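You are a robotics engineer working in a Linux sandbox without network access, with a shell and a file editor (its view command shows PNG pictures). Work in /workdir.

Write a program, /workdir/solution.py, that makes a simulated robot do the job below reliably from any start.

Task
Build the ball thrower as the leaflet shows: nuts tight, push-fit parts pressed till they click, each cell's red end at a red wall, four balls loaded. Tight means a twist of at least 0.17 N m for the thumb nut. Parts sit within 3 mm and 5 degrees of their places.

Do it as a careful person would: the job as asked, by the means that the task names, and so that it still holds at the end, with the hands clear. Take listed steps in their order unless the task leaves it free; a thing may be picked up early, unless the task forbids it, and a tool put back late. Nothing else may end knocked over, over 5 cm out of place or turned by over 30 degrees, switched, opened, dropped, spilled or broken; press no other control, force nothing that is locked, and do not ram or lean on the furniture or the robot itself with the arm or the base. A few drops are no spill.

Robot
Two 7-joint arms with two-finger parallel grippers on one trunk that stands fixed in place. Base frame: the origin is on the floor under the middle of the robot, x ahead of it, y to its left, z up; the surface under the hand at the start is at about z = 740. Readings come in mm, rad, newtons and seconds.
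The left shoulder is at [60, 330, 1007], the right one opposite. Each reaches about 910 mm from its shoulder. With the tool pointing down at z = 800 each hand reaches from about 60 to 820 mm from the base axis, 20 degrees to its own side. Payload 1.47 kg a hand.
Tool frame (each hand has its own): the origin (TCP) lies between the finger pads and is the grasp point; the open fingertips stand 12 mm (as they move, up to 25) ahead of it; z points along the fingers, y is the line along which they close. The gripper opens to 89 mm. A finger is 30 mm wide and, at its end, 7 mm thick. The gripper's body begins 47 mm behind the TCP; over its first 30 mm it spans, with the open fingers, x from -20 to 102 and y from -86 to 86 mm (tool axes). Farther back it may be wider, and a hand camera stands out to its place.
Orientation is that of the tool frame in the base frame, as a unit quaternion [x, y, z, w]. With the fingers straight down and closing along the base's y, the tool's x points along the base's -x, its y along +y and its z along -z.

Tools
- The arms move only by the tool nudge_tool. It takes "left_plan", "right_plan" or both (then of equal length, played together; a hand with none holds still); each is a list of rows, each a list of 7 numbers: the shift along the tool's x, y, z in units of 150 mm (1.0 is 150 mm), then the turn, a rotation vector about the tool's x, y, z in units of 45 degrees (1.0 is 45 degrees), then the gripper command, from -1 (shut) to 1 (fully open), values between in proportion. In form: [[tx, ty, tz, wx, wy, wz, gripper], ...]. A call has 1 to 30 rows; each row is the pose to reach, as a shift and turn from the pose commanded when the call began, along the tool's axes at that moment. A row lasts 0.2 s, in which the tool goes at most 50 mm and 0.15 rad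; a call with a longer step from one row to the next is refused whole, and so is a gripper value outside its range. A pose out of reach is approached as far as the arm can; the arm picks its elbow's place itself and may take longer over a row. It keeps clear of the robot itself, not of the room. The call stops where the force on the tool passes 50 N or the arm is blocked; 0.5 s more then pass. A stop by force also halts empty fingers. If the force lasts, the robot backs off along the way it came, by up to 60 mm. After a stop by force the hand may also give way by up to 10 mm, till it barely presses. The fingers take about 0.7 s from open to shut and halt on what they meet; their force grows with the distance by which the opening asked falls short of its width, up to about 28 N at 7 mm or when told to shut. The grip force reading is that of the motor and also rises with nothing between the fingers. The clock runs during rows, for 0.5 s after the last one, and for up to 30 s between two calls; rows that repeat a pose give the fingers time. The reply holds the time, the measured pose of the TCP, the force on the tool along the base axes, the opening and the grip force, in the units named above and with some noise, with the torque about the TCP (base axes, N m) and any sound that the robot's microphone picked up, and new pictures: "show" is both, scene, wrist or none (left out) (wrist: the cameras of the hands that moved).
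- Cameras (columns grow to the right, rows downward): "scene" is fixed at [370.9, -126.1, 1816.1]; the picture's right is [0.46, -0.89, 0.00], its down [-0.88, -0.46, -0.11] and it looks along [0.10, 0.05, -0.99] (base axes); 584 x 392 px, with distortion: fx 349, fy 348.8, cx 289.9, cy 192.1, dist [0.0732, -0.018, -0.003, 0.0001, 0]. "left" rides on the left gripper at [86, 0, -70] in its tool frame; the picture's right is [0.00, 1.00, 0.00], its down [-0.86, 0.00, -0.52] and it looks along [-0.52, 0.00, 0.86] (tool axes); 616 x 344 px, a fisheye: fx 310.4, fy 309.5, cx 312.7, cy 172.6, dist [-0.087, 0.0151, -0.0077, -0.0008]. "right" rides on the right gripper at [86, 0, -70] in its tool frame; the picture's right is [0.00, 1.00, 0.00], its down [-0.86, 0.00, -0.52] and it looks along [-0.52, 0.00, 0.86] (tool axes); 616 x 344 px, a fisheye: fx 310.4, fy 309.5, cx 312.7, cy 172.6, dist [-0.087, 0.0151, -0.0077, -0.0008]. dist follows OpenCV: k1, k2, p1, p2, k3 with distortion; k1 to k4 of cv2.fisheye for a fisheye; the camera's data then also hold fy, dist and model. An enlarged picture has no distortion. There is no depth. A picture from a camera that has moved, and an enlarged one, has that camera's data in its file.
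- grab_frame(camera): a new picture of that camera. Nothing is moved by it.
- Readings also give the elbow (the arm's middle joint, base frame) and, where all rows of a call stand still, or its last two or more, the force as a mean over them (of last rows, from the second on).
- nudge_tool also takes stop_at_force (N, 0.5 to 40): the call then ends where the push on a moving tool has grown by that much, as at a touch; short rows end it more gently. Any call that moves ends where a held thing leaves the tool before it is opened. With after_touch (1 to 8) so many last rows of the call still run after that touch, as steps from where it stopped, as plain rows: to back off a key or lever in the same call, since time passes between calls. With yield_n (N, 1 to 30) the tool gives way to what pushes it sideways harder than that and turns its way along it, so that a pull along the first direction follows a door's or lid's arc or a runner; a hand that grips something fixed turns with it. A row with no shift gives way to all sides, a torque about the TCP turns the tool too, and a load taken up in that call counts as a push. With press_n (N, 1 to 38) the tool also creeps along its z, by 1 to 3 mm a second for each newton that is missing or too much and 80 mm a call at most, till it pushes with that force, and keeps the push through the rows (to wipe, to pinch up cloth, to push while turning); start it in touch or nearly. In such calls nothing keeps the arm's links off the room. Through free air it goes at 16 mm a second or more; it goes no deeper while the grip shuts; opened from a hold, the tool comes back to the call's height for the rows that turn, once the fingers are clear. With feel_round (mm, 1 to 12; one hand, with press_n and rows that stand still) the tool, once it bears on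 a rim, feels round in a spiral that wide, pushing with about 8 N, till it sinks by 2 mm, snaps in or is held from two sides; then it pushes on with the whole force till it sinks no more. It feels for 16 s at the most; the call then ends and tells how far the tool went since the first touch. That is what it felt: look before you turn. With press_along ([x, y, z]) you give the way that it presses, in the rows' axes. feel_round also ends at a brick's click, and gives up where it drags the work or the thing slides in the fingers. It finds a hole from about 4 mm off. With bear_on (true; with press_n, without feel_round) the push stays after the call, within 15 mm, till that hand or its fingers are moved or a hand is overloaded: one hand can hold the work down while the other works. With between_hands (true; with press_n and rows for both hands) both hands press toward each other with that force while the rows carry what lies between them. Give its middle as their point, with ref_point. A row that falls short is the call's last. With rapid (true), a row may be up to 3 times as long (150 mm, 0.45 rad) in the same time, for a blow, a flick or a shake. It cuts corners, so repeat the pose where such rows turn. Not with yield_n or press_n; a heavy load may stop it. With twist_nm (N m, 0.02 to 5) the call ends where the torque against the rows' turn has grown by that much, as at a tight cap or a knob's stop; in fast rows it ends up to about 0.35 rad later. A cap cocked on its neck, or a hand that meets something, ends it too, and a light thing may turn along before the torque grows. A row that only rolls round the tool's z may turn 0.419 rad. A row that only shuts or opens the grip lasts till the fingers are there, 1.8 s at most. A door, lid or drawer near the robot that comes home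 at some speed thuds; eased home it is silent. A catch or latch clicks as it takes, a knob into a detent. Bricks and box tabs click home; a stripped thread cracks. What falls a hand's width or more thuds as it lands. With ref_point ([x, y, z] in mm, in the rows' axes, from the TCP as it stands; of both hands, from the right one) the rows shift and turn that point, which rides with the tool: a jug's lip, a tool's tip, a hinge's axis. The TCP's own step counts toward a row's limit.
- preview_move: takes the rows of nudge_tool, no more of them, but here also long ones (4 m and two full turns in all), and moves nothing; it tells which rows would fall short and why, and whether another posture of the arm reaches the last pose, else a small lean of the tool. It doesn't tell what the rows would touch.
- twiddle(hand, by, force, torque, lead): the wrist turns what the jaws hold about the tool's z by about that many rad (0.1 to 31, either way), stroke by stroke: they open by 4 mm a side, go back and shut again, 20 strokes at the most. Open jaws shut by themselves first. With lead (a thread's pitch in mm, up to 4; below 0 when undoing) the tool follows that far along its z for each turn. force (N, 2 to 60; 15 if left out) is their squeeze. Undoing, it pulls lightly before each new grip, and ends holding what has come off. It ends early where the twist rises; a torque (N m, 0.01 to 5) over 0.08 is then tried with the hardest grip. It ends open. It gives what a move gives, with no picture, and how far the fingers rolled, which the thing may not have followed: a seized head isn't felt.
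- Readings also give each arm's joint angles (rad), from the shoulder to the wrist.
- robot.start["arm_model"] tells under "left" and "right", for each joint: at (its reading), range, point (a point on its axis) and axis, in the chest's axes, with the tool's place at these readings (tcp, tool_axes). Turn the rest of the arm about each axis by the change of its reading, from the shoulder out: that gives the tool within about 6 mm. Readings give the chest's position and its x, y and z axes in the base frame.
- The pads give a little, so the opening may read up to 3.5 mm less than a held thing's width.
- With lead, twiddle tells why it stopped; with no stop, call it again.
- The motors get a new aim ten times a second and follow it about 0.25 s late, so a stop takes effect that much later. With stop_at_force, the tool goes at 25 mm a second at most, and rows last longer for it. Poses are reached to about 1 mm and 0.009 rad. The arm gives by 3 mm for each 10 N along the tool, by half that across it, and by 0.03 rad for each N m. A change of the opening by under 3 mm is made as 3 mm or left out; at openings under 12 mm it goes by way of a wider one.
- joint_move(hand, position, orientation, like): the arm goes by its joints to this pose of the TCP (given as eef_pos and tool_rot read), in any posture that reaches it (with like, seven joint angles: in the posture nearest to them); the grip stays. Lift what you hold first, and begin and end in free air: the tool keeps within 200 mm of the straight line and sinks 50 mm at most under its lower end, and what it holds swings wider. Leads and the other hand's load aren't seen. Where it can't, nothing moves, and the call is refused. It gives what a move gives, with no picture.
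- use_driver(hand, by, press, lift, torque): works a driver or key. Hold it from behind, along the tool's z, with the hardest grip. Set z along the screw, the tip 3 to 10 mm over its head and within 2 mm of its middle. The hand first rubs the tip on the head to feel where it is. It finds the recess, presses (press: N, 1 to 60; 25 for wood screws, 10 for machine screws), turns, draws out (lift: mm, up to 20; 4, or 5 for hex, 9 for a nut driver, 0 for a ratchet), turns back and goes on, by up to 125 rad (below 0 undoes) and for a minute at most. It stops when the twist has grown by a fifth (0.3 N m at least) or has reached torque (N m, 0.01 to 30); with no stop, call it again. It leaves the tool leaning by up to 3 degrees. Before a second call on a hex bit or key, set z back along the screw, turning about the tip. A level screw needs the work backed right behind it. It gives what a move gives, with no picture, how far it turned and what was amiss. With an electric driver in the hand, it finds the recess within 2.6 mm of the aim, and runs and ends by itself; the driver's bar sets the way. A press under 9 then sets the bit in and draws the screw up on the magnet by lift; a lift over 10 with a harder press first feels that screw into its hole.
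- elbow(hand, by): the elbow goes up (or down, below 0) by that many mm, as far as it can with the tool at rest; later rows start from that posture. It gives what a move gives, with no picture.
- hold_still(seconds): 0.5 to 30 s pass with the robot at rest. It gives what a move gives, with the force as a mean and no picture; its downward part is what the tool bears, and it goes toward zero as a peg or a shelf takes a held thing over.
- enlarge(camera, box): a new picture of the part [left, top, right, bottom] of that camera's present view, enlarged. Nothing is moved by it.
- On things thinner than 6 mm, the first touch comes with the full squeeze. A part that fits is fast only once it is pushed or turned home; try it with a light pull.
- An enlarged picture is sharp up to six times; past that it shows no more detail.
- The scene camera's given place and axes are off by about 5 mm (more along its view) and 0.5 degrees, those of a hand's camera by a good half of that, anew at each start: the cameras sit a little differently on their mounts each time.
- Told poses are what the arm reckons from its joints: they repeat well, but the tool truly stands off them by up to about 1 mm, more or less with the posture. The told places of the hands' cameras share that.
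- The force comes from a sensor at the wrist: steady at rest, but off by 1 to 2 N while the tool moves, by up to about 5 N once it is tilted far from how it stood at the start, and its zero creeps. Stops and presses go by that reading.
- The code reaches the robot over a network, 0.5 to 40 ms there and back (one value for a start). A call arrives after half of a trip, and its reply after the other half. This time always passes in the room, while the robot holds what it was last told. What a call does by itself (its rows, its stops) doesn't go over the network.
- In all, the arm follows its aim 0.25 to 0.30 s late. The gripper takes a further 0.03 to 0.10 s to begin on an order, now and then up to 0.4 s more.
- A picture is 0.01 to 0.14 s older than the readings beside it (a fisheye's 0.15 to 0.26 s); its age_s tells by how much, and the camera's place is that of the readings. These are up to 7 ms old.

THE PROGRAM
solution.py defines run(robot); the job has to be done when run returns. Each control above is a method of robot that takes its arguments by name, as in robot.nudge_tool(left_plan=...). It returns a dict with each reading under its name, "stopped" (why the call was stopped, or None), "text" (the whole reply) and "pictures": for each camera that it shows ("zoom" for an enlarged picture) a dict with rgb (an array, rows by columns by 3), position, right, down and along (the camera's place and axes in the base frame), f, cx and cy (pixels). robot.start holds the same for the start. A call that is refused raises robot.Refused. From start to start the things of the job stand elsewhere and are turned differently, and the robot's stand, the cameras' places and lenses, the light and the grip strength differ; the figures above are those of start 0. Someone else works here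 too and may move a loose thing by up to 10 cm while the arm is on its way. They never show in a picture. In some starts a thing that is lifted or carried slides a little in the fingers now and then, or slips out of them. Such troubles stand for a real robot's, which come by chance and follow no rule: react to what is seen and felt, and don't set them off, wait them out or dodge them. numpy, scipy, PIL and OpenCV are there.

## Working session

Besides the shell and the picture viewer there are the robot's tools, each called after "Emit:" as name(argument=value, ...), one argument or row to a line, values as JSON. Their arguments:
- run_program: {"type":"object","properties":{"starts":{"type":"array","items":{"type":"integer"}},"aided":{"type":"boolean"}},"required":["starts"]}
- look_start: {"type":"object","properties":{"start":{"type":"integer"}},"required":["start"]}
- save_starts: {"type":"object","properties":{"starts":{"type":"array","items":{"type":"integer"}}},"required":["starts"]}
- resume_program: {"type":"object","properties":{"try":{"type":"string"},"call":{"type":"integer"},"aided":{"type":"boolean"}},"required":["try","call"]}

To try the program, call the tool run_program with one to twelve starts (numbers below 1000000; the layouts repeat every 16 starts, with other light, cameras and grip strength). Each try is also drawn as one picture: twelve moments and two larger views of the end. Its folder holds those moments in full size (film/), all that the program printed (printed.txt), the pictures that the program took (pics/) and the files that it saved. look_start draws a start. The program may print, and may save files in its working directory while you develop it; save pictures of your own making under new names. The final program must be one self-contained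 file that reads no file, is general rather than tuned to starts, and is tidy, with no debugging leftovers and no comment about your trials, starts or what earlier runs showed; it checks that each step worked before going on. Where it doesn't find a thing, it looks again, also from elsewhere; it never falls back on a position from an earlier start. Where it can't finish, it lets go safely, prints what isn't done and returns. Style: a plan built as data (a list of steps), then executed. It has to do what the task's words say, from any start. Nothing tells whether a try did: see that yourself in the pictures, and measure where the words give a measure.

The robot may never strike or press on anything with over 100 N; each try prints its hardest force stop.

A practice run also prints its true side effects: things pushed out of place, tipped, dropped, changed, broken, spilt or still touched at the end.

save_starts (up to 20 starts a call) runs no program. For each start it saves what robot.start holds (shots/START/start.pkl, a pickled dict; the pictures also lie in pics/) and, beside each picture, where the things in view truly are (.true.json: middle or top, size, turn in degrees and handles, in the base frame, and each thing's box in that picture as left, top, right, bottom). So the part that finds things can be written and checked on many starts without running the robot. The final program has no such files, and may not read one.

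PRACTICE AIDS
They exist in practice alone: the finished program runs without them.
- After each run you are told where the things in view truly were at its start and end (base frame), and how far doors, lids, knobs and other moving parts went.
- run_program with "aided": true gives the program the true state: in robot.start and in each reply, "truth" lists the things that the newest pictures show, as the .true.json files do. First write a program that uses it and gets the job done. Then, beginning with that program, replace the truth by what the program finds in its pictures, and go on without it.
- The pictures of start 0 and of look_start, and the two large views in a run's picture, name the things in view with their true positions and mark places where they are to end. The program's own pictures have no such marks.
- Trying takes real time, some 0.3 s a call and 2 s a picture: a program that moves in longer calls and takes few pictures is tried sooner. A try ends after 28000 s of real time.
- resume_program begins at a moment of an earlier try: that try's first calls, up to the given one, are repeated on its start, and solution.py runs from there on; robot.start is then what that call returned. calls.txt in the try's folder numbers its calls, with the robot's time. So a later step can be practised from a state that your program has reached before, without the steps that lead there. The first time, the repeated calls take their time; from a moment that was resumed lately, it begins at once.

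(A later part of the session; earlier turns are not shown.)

Emit:
run_program(
  starts=[216,221,224,226,229],
)

```text
start 216: the program ran to its end; ended at 931 s after 550 calls; force stops 0; side effects: none; picture: runs/037_start216/film.png
truly, at the start (base frame, mm): thrower base middle [612.0, 104.0, 781.0], turned -92.0 degrees; clamp plate middle [642.0, -67.0, 760.0], turned -2.0 degrees; motor middle [622.0, 274.0, 781.0], turned -92.0 degrees; spacer middle [557.0, 276.0, 764.0], turned -92.0 degrees; motor middle [624.0, 334.0, 781.0], turned -92.0 degrees; spacer middle [559.0, 331.0, 764.0], turned -92.0 degrees; practice ball middle [706.0, 421.0, 768.0], turned -92.0 degrees; practice ball middle [704.0, 351.0, 768.0], turned -92.0 degrees; practice ball middle [776.0, 419.0, 768.0], turned -92.0 degrees; practice ball middle [774.0, 349.0, 768.0], turned -92.0 degrees; thumb nut middle [566.0, 396.0, 755.0], turned -92.0 degrees; flywheel middle [759.0, -145.0, 759.0], turned -92.0 degrees; lithium cell middle [547.0, -224.0, 757.0], turned -92.0 degrees; thumb nut middle [567.0, 456.0, 755.0], turned -92.0 degrees; flywheel middle [757.0, -235.0, 759.0], turned -92.0 degrees; lithium cell middle [602.0, -226.0, 757.0], turned -92.0 degrees
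truly, at the end (base frame, mm): thrower base middle [605.0, 104.0, 781.0], turned -92.0 degrees; clamp plate middle [554.0, 105.0, 800.0], turned 88.0 degrees; motor middle [553.0, 58.0, 799.0], turned -100.0 degrees; spacer middle [551.0, 9.0, 782.0], turned -111.0 degrees; motor middle [557.0, 153.0, 799.0], turned -132.0 degrees; practice ball middle [611.0, 104.0, 866.0], turned -115.0 degrees; practice ball middle [610.0, 102.0, 826.0], turned -125.0 degrees; practice ball middle [612.0, 103.0, 946.0], turned -89.0 degrees; practice ball middle [610.0, 103.0, 906.0], turned -111.0 degrees; thumb nut middle [558.0, 201.0, 810.0], turned -140.0 degrees; flywheel middle [553.0, 58.0, 826.0], turned -103.0 degrees; lithium cell middle [624.0, 181.0, 777.0], turned -93.0 degrees; thumb nut middle [551.0, 10.0, 810.0], turned -155.0 degrees; flywheel middle [557.0, 153.0, 826.0], turned -21.0 degrees; lithium cell middle [664.0, 179.0, 777.0], turned -93.0 degrees; ball chute middle [610.0, 103.0, 816.0], turned -92.0 degrees
left motor: done
right motor: done
left spacer: done
right spacer: done
clamp plate: done
left thumb nut: tightened with 0.36 N m
left thumb nut: done
right thumb nut: tightened with 0.37 N m
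right thumb nut: done
left flywheel: done
right flywheel: done
front cell: done
back cell: done
control board: done
knob: done
servo: done
feeder: done
tube: done
first ball: done
second ball: done
third ball: done
fourth ball: done
The thrower is built and loaded.

start 221: the program ran to its end; ended at 987 s after 567 calls; force stops 0; side effects: none; picture: runs/037_start221/film.png
truly, at the start (base frame, mm): thrower base middle [652.0, 33.0, 781.0], turned -94.0 degrees; clamp plate middle [675.0, -139.0, 760.0], turned -4.0 degrees; motor middle [668.0, 202.0, 781.0], turned -94.0 degrees; spacer middle [603.0, 207.0, 764.0], turned -94.0 degrees; motor middle [672.0, 262.0, 781.0], turned -94.0 degrees; spacer middle [607.0, 262.0, 764.0], turned -94.0 degrees; practice ball middle [758.0, 347.0, 768.0], turned -94.0 degrees; practice ball middle [754.0, 277.0, 768.0], turned -94.0 degrees; practice ball middle [828.0, 342.0, 768.0], turned -94.0 degrees; practice ball middle [823.0, 272.0, 768.0], turned -94.0 degrees; thumb nut middle [617.0, 326.0, 755.0], turned -94.0 degrees; flywheel middle [790.0, -222.0, 759.0], turned -94.0 degrees; lithium cell middle [574.0, -292.0, 757.0], turned -94.0 degrees; thumb nut middle [621.0, 386.0, 755.0], turned -94.0 degrees; flywheel middle [784.0, -312.0, 759.0], turned -94.0 degrees; lithium cell middle [629.0, -296.0, 757.0], turned -94.0 degrees
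truly, at the end (base frame, mm): thrower base middle [638.0, 30.0, 781.0], turned -97.0 degrees; clamp plate middle [588.0, 36.0, 800.0], turned 83.0 degrees; motor middle [583.0, -12.0, 799.0], turned -105.0 degrees; motor middle [594.0, 82.0, 799.0], turned -136.0 degrees; spacer middle [577.0, -60.0, 782.0], turned -119.0 degrees; practice ball middle [643.0, 28.0, 866.0], turned -137.0 degrees; practice ball middle [646.0, 30.0, 826.0], turned -113.0 degrees; practice ball middle [645.0, 30.0, 906.0], turned 11.0 degrees; practice ball middle [643.0, 28.0, 946.0], turned -93.0 degrees; thumb nut middle [577.0, -60.0, 810.0], turned -177.0 degrees; flywheel middle [583.0, -12.0, 826.0], turned 19.0 degrees; lithium cell middle [663.0, 105.0, 777.0], turned -97.0 degrees; thumb nut middle [600.0, 131.0, 810.0], turned -153.0 degrees; flywheel middle [594.0, 82.0, 826.0], turned -99.0 degrees; lithium cell middle [703.0, 101.0, 777.0], turned -97.0 degrees; ball chute middle [644.0, 29.0, 816.0], turned -97.0 degrees
left motor: done
right motor: done
left spacer: done
right spacer: done
clamp plate: done
left thumb nut: tightened with 0.35 N m
left thumb nut: done
right thumb nut: tightened with 0.32 N m
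right thumb nut: done
left flywheel: done
right flywheel: done
front cell: done
back cell: done
control board: done
knob: done
servo: done
feeder: done
tube: done
first ball: done
second ball: done
third ball: done
fourth ball: done
The thrower is built and loaded.

start 224: the program ran to its end; ended at 974 s after 563 calls; force stops 0; side effects: none; picture: runs/037_start224/film.png
truly, at the start (base frame, mm): thrower base middle [514.0, -47.0, 781.0], turned -88.0 degrees; clamp plate middle [554.0, -216.0, 760.0], turned 2.0 degrees; motor middle [514.0, 123.0, 781.0], turned -88.0 degrees; spacer middle [449.0, 121.0, 764.0], turned -88.0 degrees; motor middle [512.0, 183.0, 781.0], turned -88.0 degrees; spacer middle [447.0, 176.0, 764.0], turned -88.0 degrees; practice ball middle [589.0, 276.0, 768.0], turned -88.0 degrees; practice ball middle [591.0, 206.0, 768.0], turned -88.0 degrees; practice ball middle [659.0, 278.0, 768.0], turned -88.0 degrees; practice ball middle [661.0, 208.0, 768.0], turned -88.0 degrees; thumb nut middle [450.0, 242.0, 755.0], turned -88.0 degrees; flywheel middle [676.0, -287.0, 759.0], turned -88.0 degrees; lithium cell middle [469.0, -378.0, 757.0], turned -88.0 degrees; thumb nut middle [449.0, 302.0, 755.0], turned -88.0 degrees; flywheel middle [679.0, -377.0, 759.0], turned -88.0 degrees; lithium cell middle [524.0, -377.0, 757.0], turned -88.0 degrees
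truly, at the end (base frame, mm): thrower base middle [500.0, -50.0, 781.0], turned -93.0 degrees; clamp plate middle [451.0, -47.0, 800.0], turned 87.0 degrees; motor middle [452.0, 0.0, 799.0], turned -107.0 degrees; spacer middle [446.0, -143.0, 782.0], turned -113.0 degrees; motor middle [448.0, -95.0, 799.0], turned -113.0 degrees; spacer middle [455.0, 49.0, 782.0], turned -114.0 degrees; practice ball middle [508.0, -51.0, 826.0], turned -116.0 degrees; practice ball middle [506.0, -49.0, 866.0], turned -124.0 degrees; practice ball middle [507.0, -51.0, 906.0], turned -160.0 degrees; practice ball middle [505.0, -50.0, 946.0], turned -119.0 degrees; thumb nut middle [455.0, 49.0, 810.0], turned 159.0 degrees; flywheel middle [448.0, -95.0, 826.0], turned -68.0 degrees; lithium cell middle [520.0, 28.0, 778.0], turned -93.0 degrees; thumb nut middle [446.0, -143.0, 810.0], turned -173.0 degrees; flywheel middle [452.0, 0.0, 826.0], turned -66.0 degrees; lithium cell middle [560.0, 26.0, 777.0], turned -93.0 degrees
left motor: done
right motor: done
left spacer: done
right spacer: done
clamp plate: done
left thumb nut: tightened with 0.32 N m
left thumb nut: done
right thumb nut: tightened with 0.34 N m
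right thumb nut: done
left flywheel: done
right flywheel: done
front cell: done
back cell: done
control board: done
knob: done
servo: done
feeder: done
tube: done
first ball: done
second ball: done
third ball: done
fourth ball: done
The thrower is built and loaded.

start 226: the program ran to its end; ended at 846 s after 501 calls; force stops 0; side effects: none; picture: runs/037_start226/film.png
truly, at the start (base frame, mm): thrower base middle [520.0, 28.0, 781.0], turned -91.0 degrees; clamp plate middle [550.0, -143.0, 760.0], turned -1.0 degrees; motor middle [529.0, 198.0, 781.0], turned -91.0 degrees; spacer middle [464.0, 200.0, 764.0], turned -91.0 degrees; motor middle [531.0, 258.0, 781.0], turned -91.0 degrees; spacer middle [466.0, 255.0, 764.0], turned -91.0 degrees; practice ball middle [613.0, 346.0, 768.0], turned -91.0 degrees; practice ball middle [611.0, 276.0, 768.0], turned -91.0 degrees; practice ball middle [683.0, 344.0, 768.0], turned -91.0 degrees; practice ball middle [681.0, 274.0, 768.0], turned -91.0 degrees; thumb nut middle [473.0, 320.0, 755.0], turned -91.0 degrees; flywheel middle [668.0, -221.0, 759.0], turned -91.0 degrees; lithium cell middle [456.0, -300.0, 757.0], turned -91.0 degrees; thumb nut middle [474.0, 380.0, 755.0], turned -91.0 degrees; flywheel middle [666.0, -311.0, 759.0], turned -91.0 degrees; lithium cell middle [511.0, -302.0, 757.0], turned -91.0 degrees
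truly, at the end (base frame, mm): thrower base middle [510.0, 26.0, 781.0], turned -96.0 degrees; clamp plate middle [460.0, 31.0, 800.0], turned 84.0 degrees; motor middle [455.0, -16.0, 799.0], turned -105.0 degrees; spacer middle [450.0, -64.0, 782.0], turned -111.0 degrees; motor middle [465.0, 78.0, 799.0], turned -133.0 degrees; practice ball middle [518.0, 24.0, 826.0], turned -130.0 degrees; practice ball middle [515.0, 26.0, 866.0], turned -99.0 degrees; practice ball middle [517.0, 25.0, 906.0], turned -173.0 degrees; practice ball middle [515.0, 26.0, 946.0], turned -110.0 degrees; thumb nut middle [451.0, -65.0, 810.0], turned -145.0 degrees; flywheel middle [455.0, -17.0, 826.0], turned -81.0 degrees; lithium cell middle [534.0, 102.0, 777.0], turned -96.0 degrees; thumb nut middle [470.0, 126.0, 810.0], turned -164.0 degrees; flywheel middle [465.0, 78.0, 826.0], turned -67.0 degrees; lithium cell middle [574.0, 98.0, 777.0], turned -95.0 degrees; ball chute middle [515.0, 25.0, 816.0], turned -96.0 degrees
left motor: done
right motor: done
left spacer: done
right spacer: done
clamp plate: done
left thumb nut: tightened with 0.39 N m
left thumb nut: done
right thumb nut: tightened with 0.30 N m
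right thumb nut: done
left flywheel: done
right flywheel: done
front cell: done
back cell: done
control board: done
knob: done
servo: done
feeder: done
tube: done
first ball: done
second ball: done
third ball: done
fourth ball: done
The thrower is built and loaded.

start 229: the program ran to its end; ended at 870 s after 508 calls; force stops 0; side effects: none; picture: runs/037_start229/film.png
truly, at the start (base frame, mm): thrower base middle [561.0, 156.0, 781.0], turned -89.0 degrees; clamp plate middle [600.0, -13.0, 760.0], turned 1.0 degrees; motor middle [562.0, 326.0, 781.0], turned -89.0 degrees; spacer middle [497.0, 324.0, 764.0], turned -89.0 degrees; motor middle [560.0, 386.0, 781.0], turned -89.0 degrees; spacer middle [495.0, 379.0, 764.0], turned -89.0 degrees; practice ball middle [638.0, 478.0, 768.0], turned -89.0 degrees; practice ball middle [640.0, 408.0, 768.0], turned -89.0 degrees; practice ball middle [708.0, 480.0, 768.0], turned -89.0 degrees; practice ball middle [710.0, 410.0, 768.0], turned -89.0 degrees; thumb nut middle [499.0, 444.0, 755.0], turned -89.0 degrees; flywheel middle [722.0, -85.0, 759.0], turned -89.0 degrees; lithium cell middle [515.0, -175.0, 757.0], turned -89.0 degrees; thumb nut middle [497.0, 504.0, 755.0], turned -89.0 degrees; flywheel middle [725.0, -175.0, 759.0], turned -89.0 degrees; lithium cell middle [570.0, -174.0, 757.0], turned -89.0 degrees
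truly, at the end (base frame, mm): thrower base middle [553.0, 157.0, 781.0], turned -88.0 degrees; clamp plate middle [503.0, 156.0, 800.0], turned 92.0 degrees; motor middle [505.0, 108.0, 799.0], turned -90.0 degrees; spacer middle [506.0, 60.0, 782.0], turned -108.0 degrees; motor middle [501.0, 203.0, 799.0], turned -110.0 degrees; practice ball middle [558.0, 158.0, 866.0], turned -159.0 degrees; practice ball middle [562.0, 156.0, 826.0], turned -90.0 degrees; practice ball middle [558.0, 157.0, 946.0], turned -132.0 degrees; practice ball middle [561.0, 157.0, 906.0], turned -116.0 degrees; thumb nut middle [500.0, 251.0, 810.0], turned -139.0 degrees; flywheel middle [505.0, 108.0, 826.0], turned -85.0 degrees; lithium cell middle [607.0, 237.0, 777.0], turned -89.0 degrees; thumb nut middle [506.0, 60.0, 810.0], turned -176.0 degrees; flywheel middle [501.0, 203.0, 826.0], turned -76.0 degrees; lithium cell middle [567.0, 236.0, 777.0], turned -89.0 degrees; ball chute middle [559.0, 157.0, 816.0], turned -88.0 degrees
left motor: done
right motor: done
left spacer: done
right spacer: done
clamp plate: done
left thumb nut: tightened with 0.35 N m
left thumb nut: done
right thumb nut: tightened with 0.30 N m
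right thumb nut: done
left flywheel: done
right flywheel: done
front cell: done
back cell: done
control board: done
knob: done
servo: done
feeder: done
tube: done
first ball: done
second ball: done
third ball: done
fourth ball: done
The thrower is built and loaded.
```

```bash
cd /workdir; python3 dev/final_views.py 037_start216 037_start221 037_start224 037_start226 037_start229
```

```text
(no output)
```

View /tmp/o.png

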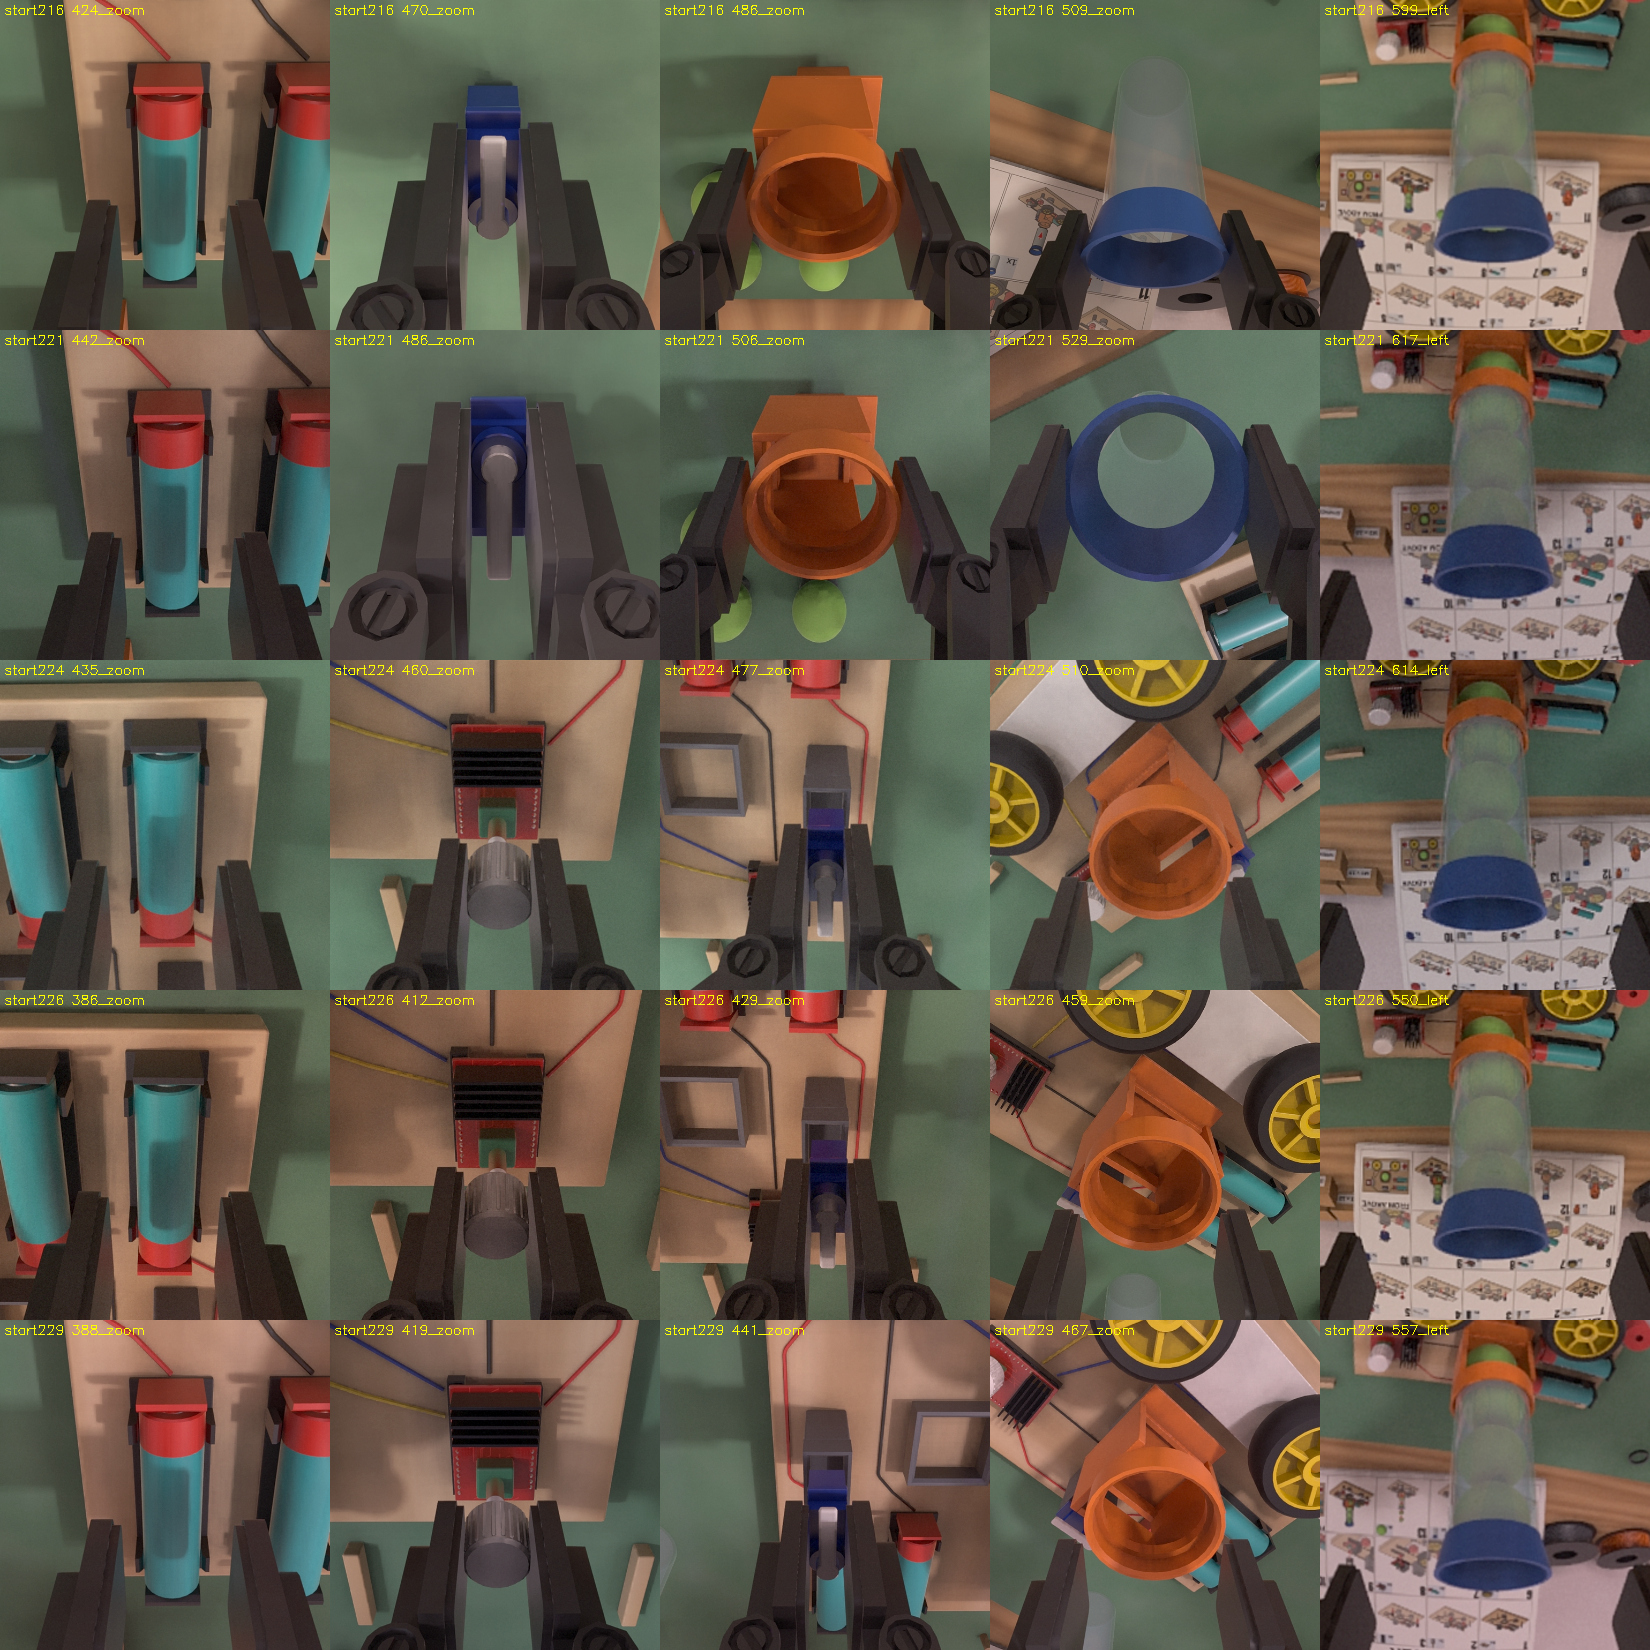

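Emit:
run_program(
  starts=[230,233,234,235,236,238,239],
)

```text
start 230: the program ran to its end; ended at 978 s after 568 calls; force stops 0; side effects: none; picture: runs/038_start230/film.png
truly, at the start (base frame, mm): thrower base middle [522.0, -91.0, 781.0], turned -90.0 degrees; clamp plate middle [559.0, -261.0, 760.0], turned 0.0 degrees; motor middle [526.0, 79.0, 781.0], turned -90.0 degrees; spacer middle [461.0, 79.0, 764.0], turned -90.0 degrees; motor middle [526.0, 139.0, 781.0], turned -90.0 degrees; spacer middle [461.0, 134.0, 764.0], turned -90.0 degrees; practice ball middle [605.0, 229.0, 768.0], turned -90.0 degrees; practice ball middle [606.0, 159.0, 768.0], turned -90.0 degrees; practice ball middle [675.0, 230.0, 768.0], turned -90.0 degrees; practice ball middle [676.0, 160.0, 768.0], turned -90.0 degrees; thumb nut middle [466.0, 199.0, 755.0], turned -90.0 degrees; flywheel middle [679.0, -335.0, 759.0], turned -90.0 degrees; lithium cell middle [470.0, -421.0, 757.0], turned -90.0 degrees; thumb nut middle [465.0, 259.0, 755.0], turned -90.0 degrees; flywheel middle [680.0, -425.0, 759.0], turned -90.0 degrees; lithium cell middle [525.0, -421.0, 757.0], turned -90.0 degrees
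truly, at the end (base frame, mm): thrower base middle [514.0, -94.0, 781.0], turned -90.0 degrees; clamp plate middle [464.0, -94.0, 800.0], turned 90.0 degrees; motor middle [464.0, -47.0, 799.0], turned -102.0 degrees; spacer middle [464.0, -190.0, 782.0], turned -114.0 degrees; motor middle [464.0, -142.0, 799.0], turned -114.0 degrees; spacer middle [464.0, 2.0, 782.0], turned -102.0 degrees; practice ball middle [522.0, -93.0, 826.0], turned -113.0 degrees; practice ball middle [519.0, -95.0, 866.0], turned 1.0 degrees; practice ball middle [520.0, -93.0, 906.0], turned -70.0 degrees; practice ball middle [520.0, -96.0, 946.0], turned -130.0 degrees; thumb nut middle [464.0, -191.0, 810.0], turned -147.0 degrees; flywheel middle [464.0, -47.0, 826.0], turned -65.0 degrees; lithium cell middle [530.0, -16.0, 777.0], turned -90.0 degrees; thumb nut middle [464.0, 1.0, 810.0], turned 172.0 degrees; flywheel middle [464.0, -142.0, 826.0], turned -58.0 degrees; lithium cell middle [570.0, -16.0, 777.0], turned -90.0 degrees
left motor: the left hand did not arrive (stopped in row 4 (left hand): the held thing left the tool; the commanded pose is now the measured one)
left motor: done
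right motor: done
left spacer: done
right spacer: done
clamp plate: done
left thumb nut: tightened with 0.30 N m
left thumb nut: done
right thumb nut: tightened with 0.32 N m
right thumb nut: done
left flywheel: done
right flywheel: done
front cell: done
back cell: done
control board: done
knob: done
servo: done
feeder: done
tube: done
first ball: done
second ball: done
third ball: done
fourth ball: done
The thrower is built and loaded.

start 233: the program ran to its end; ended at 960 s after 557 calls; force stops 0; side effects: none; picture: runs/038_start233/film.png
truly, at the start (base frame, mm): thrower base middle [597.0, 17.0, 781.0], turned -84.0 degrees; clamp plate middle [649.0, -149.0, 760.0], turned 6.0 degrees; motor middle [585.0, 186.0, 781.0], turned -84.0 degrees; spacer middle [521.0, 180.0, 764.0], turned -84.0 degrees; motor middle [579.0, 246.0, 781.0], turned -84.0 degrees; spacer middle [515.0, 234.0, 764.0], turned -84.0 degrees; practice ball middle [650.0, 343.0, 768.0], turned -84.0 degrees; practice ball middle [657.0, 274.0, 768.0], turned -84.0 degrees; practice ball middle [720.0, 350.0, 768.0], turned -84.0 degrees; practice ball middle [727.0, 281.0, 768.0], turned -84.0 degrees; thumb nut middle [514.0, 300.0, 755.0], turned -84.0 degrees; flywheel middle [776.0, -212.0, 759.0], turned -84.0 degrees; lithium cell middle [576.0, -317.0, 757.0], turned -84.0 degrees; thumb nut middle [508.0, 359.0, 755.0], turned -84.0 degrees; flywheel middle [785.0, -301.0, 759.0], turned -84.0 degrees; lithium cell middle [630.0, -312.0, 757.0], turned -84.0 degrees
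truly, at the end (base frame, mm): thrower base middle [590.0, 15.0, 781.0], turned -88.0 degrees; clamp plate middle [539.0, 14.0, 800.0], turned 92.0 degrees; motor middle [538.0, 61.0, 799.0], turned -105.0 degrees; spacer middle [543.0, -82.0, 782.0], turned -111.0 degrees; motor middle [541.0, -34.0, 799.0], turned -87.0 degrees; spacer middle [537.0, 110.0, 782.0], turned -100.0 degrees; practice ball middle [598.0, 17.0, 826.0], turned -114.0 degrees; practice ball middle [595.0, 14.0, 866.0], turned -78.0 degrees; practice ball middle [595.0, 17.0, 906.0], turned -114.0 degrees; practice ball middle [596.0, 14.0, 946.0], turned -95.0 degrees; thumb nut middle [543.0, -82.0, 810.0], turned -147.0 degrees; flywheel middle [541.0, -34.0, 826.0], turned -78.0 degrees; lithium cell middle [603.0, 94.0, 777.0], turned -88.0 degrees; thumb nut middle [537.0, 110.0, 810.0], turned -139.0 degrees; flywheel middle [538.0, 61.0, 826.0], turned -100.0 degrees; lithium cell middle [643.0, 95.0, 777.0], turned -88.0 degrees
left motor: done
right motor: done
left spacer: done
right spacer: done
clamp plate: done
left thumb nut: tightened with 0.32 N m
left thumb nut: done
right thumb nut: tightened with 0.36 N m
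right thumb nut: done
left flywheel: done
right flywheel: done
front cell: done
back cell: the right hand did not arrive (stopped in row 12 (right hand): the held thing left the tool; the commanded pose is now the measured one)
back cell: done
control board: done
knob: done
servo: done
feeder: done
tube: done
first ball: done
second ball: done
third ball: done
fourth ball: done
The thrower is built and loaded.

start 234: the program ran to its end; ended at 916 s after 541 calls; force stops 0; side effects: none; picture: runs/038_start234/film.png
truly, at the start (base frame, mm): thrower base middle [588.0, 27.0, 781.0], turned -90.0 degrees; clamp plate middle [624.0, -143.0, 760.0], turned 0.0 degrees; motor middle [592.0, 197.0, 781.0], turned -90.0 degrees; spacer middle [527.0, 196.0, 764.0], turned -90.0 degrees; motor middle [592.0, 257.0, 781.0], turned -90.0 degrees; spacer middle [527.0, 251.0, 764.0], turned -90.0 degrees; practice ball middle [671.0, 347.0, 768.0], turned -90.0 degrees; practice ball middle [672.0, 277.0, 768.0], turned -90.0 degrees; practice ball middle [741.0, 348.0, 768.0], turned -90.0 degrees; practice ball middle [742.0, 278.0, 768.0], turned -90.0 degrees; thumb nut middle [532.0, 316.0, 755.0], turned -90.0 degrees; flywheel middle [745.0, -217.0, 759.0], turned -90.0 degrees; lithium cell middle [535.0, -304.0, 757.0], turned -90.0 degrees; thumb nut middle [531.0, 376.0, 755.0], turned -90.0 degrees; flywheel middle [745.0, -307.0, 759.0], turned -90.0 degrees; lithium cell middle [590.0, -303.0, 757.0], turned -90.0 degrees
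truly, at the end (base frame, mm): thrower base middle [577.0, 25.0, 781.0], turned -89.0 degrees; clamp plate middle [527.0, 25.0, 800.0], turned 90.0 degrees; motor middle [526.0, 72.0, 799.0], turned -95.0 degrees; motor middle [527.0, -23.0, 799.0], turned -142.0 degrees; spacer middle [528.0, -72.0, 782.0], turned -129.0 degrees; practice ball middle [585.0, 27.0, 826.0], turned -46.0 degrees; practice ball middle [582.0, 24.0, 866.0], turned 136.0 degrees; practice ball middle [584.0, 26.0, 906.0], turned -18.0 degrees; practice ball middle [582.0, 25.0, 946.0], turned -104.0 degrees; thumb nut middle [526.0, 121.0, 810.0], turned -144.0 degrees; flywheel middle [527.0, -23.0, 826.0], turned -72.0 degrees; lithium cell middle [592.0, 103.0, 777.0], turned -90.0 degrees; thumb nut middle [528.0, -71.0, 810.0], turned -159.0 degrees; flywheel middle [526.0, 72.0, 826.0], turned -69.0 degrees; lithium cell middle [632.0, 104.0, 777.0], turned -90.0 degrees; ball chute middle [582.0, 25.0, 816.0], turned -90.0 degrees
left motor: done
right motor: done
left spacer: done
right spacer: done
clamp plate: done
left thumb nut: tightened with 0.28 N m
left thumb nut: done
right thumb nut: tightened with 0.38 N m
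right thumb nut: done
left flywheel: done
right flywheel: done
front cell: done
back cell: done
control board: done
knob: done
servo: done
feeder: done
tube: done
first ball: done
second ball: done
third ball: done
fourth ball: done
The thrower is built and loaded.

start 235: the program ran to its end; ended at 944 s after 552 calls; force stops 0; side effects: none; picture: runs/038_start235/film.png
truly, at the start (base frame, mm): thrower base middle [522.0, -74.0, 781.0], turned -88.0 degrees; clamp plate middle [564.0, -242.0, 760.0], turned 2.0 degrees; motor middle [521.0, 96.0, 781.0], turned -88.0 degrees; spacer middle [456.0, 94.0, 764.0], turned -88.0 degrees; motor middle [519.0, 156.0, 781.0], turned -88.0 degrees; spacer middle [454.0, 149.0, 764.0], turned -88.0 degrees; practice ball middle [596.0, 249.0, 768.0], turned -88.0 degrees; practice ball middle [598.0, 179.0, 768.0], turned -88.0 degrees; practice ball middle [666.0, 252.0, 768.0], turned -88.0 degrees; practice ball middle [668.0, 182.0, 768.0], turned -88.0 degrees; thumb nut middle [457.0, 214.0, 755.0], turned -88.0 degrees; flywheel middle [686.0, -313.0, 759.0], turned -88.0 degrees; lithium cell middle [479.0, -405.0, 757.0], turned -88.0 degrees; thumb nut middle [455.0, 274.0, 755.0], turned -88.0 degrees; flywheel middle [689.0, -403.0, 759.0], turned -88.0 degrees; lithium cell middle [534.0, -403.0, 757.0], turned -88.0 degrees
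truly, at the end (base frame, mm): thrower base middle [510.0, -84.0, 781.0], turned -92.0 degrees; clamp plate middle [460.0, -82.0, 800.0], turned 88.0 degrees; motor middle [461.0, -35.0, 799.0], turned -105.0 degrees; spacer middle [456.0, -178.0, 782.0], turned -110.0 degrees; motor middle [458.0, -130.0, 799.0], turned -104.0 degrees; spacer middle [463.0, 14.0, 782.0], turned -99.0 degrees; practice ball middle [518.0, -83.0, 826.0], turned -121.0 degrees; practice ball middle [515.0, -85.0, 866.0], turned -125.0 degrees; practice ball middle [517.0, -84.0, 906.0], turned -31.0 degrees; practice ball middle [515.0, -84.0, 946.0], turned -120.0 degrees; thumb nut middle [457.0, -178.0, 810.0], turned -154.0 degrees; flywheel middle [461.0, -35.0, 826.0], turned -70.0 degrees; lithium cell middle [528.0, -7.0, 778.0], turned -92.0 degrees; thumb nut middle [463.0, 13.0, 810.0], turned -149.0 degrees; flywheel middle [458.0, -130.0, 826.0], turned -56.0 degrees; lithium cell middle [568.0, -8.0, 777.0], turned -92.0 degrees
left motor: done
right motor: done
left spacer: done
right spacer: done
clamp plate: done
left thumb nut: tightened with 0.41 N m
left thumb nut: done
right thumb nut: tightened with 0.36 N m
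right thumb nut: done
left flywheel: done
right flywheel: done
front cell: done
back cell: done
control board: done
knob: done
servo: done
feeder: done
tube: done
first ball: done
second ball: done
third ball: done
fourth ball: done
The thrower is built and loaded.

start 236: the program ran to its end; ended at 989 s after 583 calls; force stops 0; side effects: none; picture: runs/038_start236/film.png
truly, at the start (base frame, mm): thrower base middle [612.0, -86.0, 781.0], turned -92.0 degrees; clamp plate middle [641.0, -258.0, 760.0], turned -2.0 degrees; motor middle [623.0, 83.0, 781.0], turned -92.0 degrees; spacer middle [558.0, 86.0, 764.0], turned -92.0 degrees; motor middle [625.0, 143.0, 781.0], turned -92.0 degrees; spacer middle [560.0, 141.0, 764.0], turned -92.0 degrees; practice ball middle [708.0, 230.0, 768.0], turned -92.0 degrees; practice ball middle [706.0, 160.0, 768.0], turned -92.0 degrees; practice ball middle [778.0, 228.0, 768.0], turned -92.0 degrees; practice ball middle [776.0, 158.0, 768.0], turned -92.0 degrees; thumb nut middle [567.0, 205.0, 755.0], turned -92.0 degrees; flywheel middle [758.0, -337.0, 759.0], turned -92.0 degrees; lithium cell middle [545.0, -414.0, 757.0], turned -92.0 degrees; thumb nut middle [570.0, 265.0, 755.0], turned -92.0 degrees; flywheel middle [754.0, -427.0, 759.0], turned -92.0 degrees; lithium cell middle [600.0, -416.0, 757.0], turned -92.0 degrees
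truly, at the end (base frame, mm): thrower base middle [605.0, -92.0, 781.0], turned -94.0 degrees; clamp plate middle [555.0, -88.0, 800.0], turned 87.0 degrees; motor middle [552.0, -136.0, 799.0], turned -102.0 degrees; spacer middle [549.0, -184.0, 782.0], turned -116.0 degrees; motor middle [557.0, -41.0, 799.0], turned -100.0 degrees; spacer middle [560.0, 8.0, 782.0], turned -105.0 degrees; practice ball middle [610.0, -91.0, 866.0], turned 30.0 degrees; practice ball middle [613.0, -94.0, 826.0], turned -121.0 degrees; practice ball middle [611.0, -93.0, 906.0], turned 174.0 degrees; practice ball middle [610.0, -91.0, 946.0], turned -110.0 degrees; thumb nut middle [549.0, -184.0, 810.0], turned -148.0 degrees; flywheel middle [557.0, -41.0, 826.0], turned -70.0 degrees; lithium cell middle [625.0, -15.0, 777.0], turned -94.0 degrees; thumb nut middle [561.0, 7.0, 810.0], turned -141.0 degrees; flywheel middle [552.0, -136.0, 826.0], turned -58.0 degrees; lithium cell middle [665.0, -17.0, 777.0], turned -93.0 degrees
left motor: done
right motor: done
left spacer: done
right spacer: done
clamp plate: done
left thumb nut: tightened with 0.31 N m
left thumb nut: done
right thumb nut: tightened with 0.34 N m
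right thumb nut: done
left flywheel: done
right flywheel: done
front cell: done
back cell: done
control board: done
knob: done
servo: done
feeder: done
tube: done
first ball: done
second ball: done
third ball: done
fourth ball: done
The thrower is built and loaded.

start 238: the program ran to its end; ended at 895 s after 533 calls; force stops 0; side effects: none; picture: runs/038_start238/film.png
truly, at the start (base frame, mm): thrower base middle [567.0, 91.0, 781.0], turned -93.0 degrees; clamp plate middle [593.0, -80.0, 760.0], turned -3.0 degrees; motor middle [581.0, 261.0, 781.0], turned -93.0 degrees; spacer middle [516.0, 264.0, 764.0], turned -93.0 degrees; motor middle [584.0, 321.0, 781.0], turned -93.0 degrees; spacer middle [519.0, 319.0, 764.0], turned -93.0 degrees; practice ball middle [669.0, 407.0, 768.0], turned -93.0 degrees; practice ball middle [665.0, 337.0, 768.0], turned -93.0 degrees; practice ball middle [739.0, 403.0, 768.0], turned -93.0 degrees; practice ball middle [735.0, 333.0, 768.0], turned -93.0 degrees; thumb nut middle [527.0, 384.0, 755.0], turned -93.0 degrees; flywheel middle [709.0, -161.0, 759.0], turned -93.0 degrees; lithium cell middle [495.0, -235.0, 757.0], turned -93.0 degrees; thumb nut middle [530.0, 444.0, 755.0], turned -93.0 degrees; flywheel middle [705.0, -251.0, 759.0], turned -93.0 degrees; lithium cell middle [550.0, -238.0, 757.0], turned -93.0 degrees
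truly, at the end (base frame, mm): thrower base middle [560.0, 91.0, 781.0], turned -93.0 degrees; clamp plate middle [511.0, 94.0, 800.0], turned 87.0 degrees; motor middle [508.0, 46.0, 799.0], turned -91.0 degrees; motor middle [513.0, 141.0, 799.0], turned -127.0 degrees; spacer middle [505.0, -2.0, 782.0], turned -130.0 degrees; practice ball middle [566.0, 92.0, 866.0], turned -168.0 degrees; practice ball middle [568.0, 89.0, 826.0], turned -130.0 degrees; practice ball middle [568.0, 91.0, 906.0], turned -120.0 degrees; practice ball middle [565.0, 91.0, 946.0], turned -124.0 degrees; thumb nut middle [515.0, 190.0, 810.0], turned -137.0 degrees; flywheel middle [508.0, 46.0, 826.0], turned -84.0 degrees; lithium cell middle [580.0, 168.0, 777.0], turned -94.0 degrees; thumb nut middle [505.0, -2.0, 810.0], turned 177.0 degrees; flywheel middle [513.0, 141.0, 826.0], turned -80.0 degrees; lithium cell middle [620.0, 166.0, 777.0], turned -94.0 degrees; ball chute middle [566.0, 91.0, 816.0], turned -93.0 degrees
left motor: done
right motor: done
left spacer: done
right spacer: the left hand did not arrive (stopped in row 9 (left hand): the held thing left the tool; the commanded pose is now the measured one)
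right spacer: done
clamp plate: done
left thumb nut: tightened with 0.29 N m
left thumb nut: done
right thumb nut: tightened with 0.34 N m
right thumb nut: done
left flywheel: done
right flywheel: done
front cell: done
back cell: done
control board: done
knob: done
servo: done
feeder: done
tube: done
first ball: done
second ball: done
third ball: done
fourth ball: done
The thrower is built and loaded.

start 239: the program ran to its end; ended at 1310 s after 461 calls; force stops 0; side effects: mk motor1 on the floor; picture: runs/038_start239/film.png
truly, at the start (base frame, mm): thrower base middle [538.0, 10.0, 781.0], turned -95.0 degrees; clamp plate middle [557.0, -162.0, 760.0], turned -5.0 degrees; motor middle [558.0, 179.0, 781.0], turned -95.0 degrees; spacer middle [494.0, 185.0, 764.0], turned -95.0 degrees; motor middle [564.0, 239.0, 781.0], turned -95.0 degrees; spacer middle [499.0, 240.0, 764.0], turned -95.0 degrees; practice ball middle [652.0, 321.0, 768.0], turned -95.0 degrees; practice ball middle [645.0, 252.0, 768.0], turned -95.0 degrees; practice ball middle [721.0, 315.0, 768.0], turned -95.0 degrees; practice ball middle [715.0, 245.0, 768.0], turned -95.0 degrees; thumb nut middle [510.0, 304.0, 755.0], turned -95.0 degrees; flywheel middle [670.0, -248.0, 759.0], turned -95.0 degrees; lithium cell middle [453.0, -313.0, 757.0], turned -95.0 degrees; thumb nut middle [515.0, 364.0, 755.0], turned -95.0 degrees; flywheel middle [662.0, -337.0, 759.0], turned -95.0 degrees; lithium cell middle [508.0, -318.0, 757.0], turned -95.0 degrees
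truly, at the end (base frame, mm): thrower base middle [548.0, -19.0, 781.0], turned -97.0 degrees; clamp plate middle [531.0, -48.0, 779.0], turned 83.0 degrees; motor middle [496.0, -31.0, 799.0], turned -80.0 degrees; spacer middle [510.0, 82.0, 782.0], turned -116.0 degrees; motor middle [109.0, 369.0, 12.0], turned -46.0 degrees; spacer middle [487.0, -108.0, 782.0], turned -59.0 degrees; practice ball middle [653.0, 319.0, 768.0], turned -95.0 degrees; practice ball middle [647.0, 249.0, 768.0], turned -95.0 degrees; practice ball middle [723.0, 313.0, 768.0], turned -95.0 degrees; practice ball middle [716.0, 243.0, 768.0], turned -95.0 degrees; thumb nut middle [511.0, 302.0, 755.0], turned -95.0 degrees; flywheel middle [672.0, -250.0, 759.0], turned -95.0 degrees; lithium cell middle [455.0, -316.0, 757.0], turned -95.0 degrees; thumb nut middle [516.0, 362.0, 755.0], turned -95.0 degrees; flywheel middle [664.0, -339.0, 759.0], turned -95.0 degrees; lithium cell middle [510.0, -320.0, 757.0], turned -95.0 degrees
left motor: done
right motor: it has slipped in the fingers
right motor: done
left spacer: the base is not where it was
left spacer: done
Mind: the left forearm leant on something, up to 44 N
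Mind: the left forearm leant on something, up to 10 N
Mind: the left forearm leant on something, up to 9 N
right spacer: done
clamp plate: the clamp plate could not be gripped where it lay
clamp plate: the clamp plate could not be gripped where it lay
clamp plate: the clamp plate could not be gripped where it lay
clamp plate: the clamp plate could not be gripped where it lay
clamp plate: the clamp plate could not be gripped where it lay
clamp plate: the right hand did not arrive (stopped in row 5 (right hand): the held thing left the tool; the commanded pose is now the measured one)
clamp plate: the fingers did not close on the clamp plate
clamp plate: the clamp plate could not be gripped where it lay
clamp plate: the clamp plate could not be gripped where it lay
clamp plate: the fingers met something on their way to the clamp plate
clamp plate: the clamp plate could not be gripped where it lay
clamp plate: it would not go in
clamp plate: it would not go in
clamp plate: the left hand did not arrive (stopped in row 6 (left hand): the held thing left the tool; the commanded pose is now the measured one)
clamp plate: the fingers met something on their way to the clamp plate
clamp plate: the clamp plate could not be gripped where it lay
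clamp plate: the clamp plate could not be gripped where it lay
clamp plate: the clamp plate could not be gripped where it lay
clamp plate: the clamp plate could not be gripped where it lay
clamp plate: the clamp plate could not be gripped where it lay
giving up on the clamp plate
Not done: clamp plate, left thumb nut, right thumb nut, left flywheel, right flywheel, front cell, back cell, control board, knob, servo, feeder, tube, first ball, second ball, third ball, fourth ball
```

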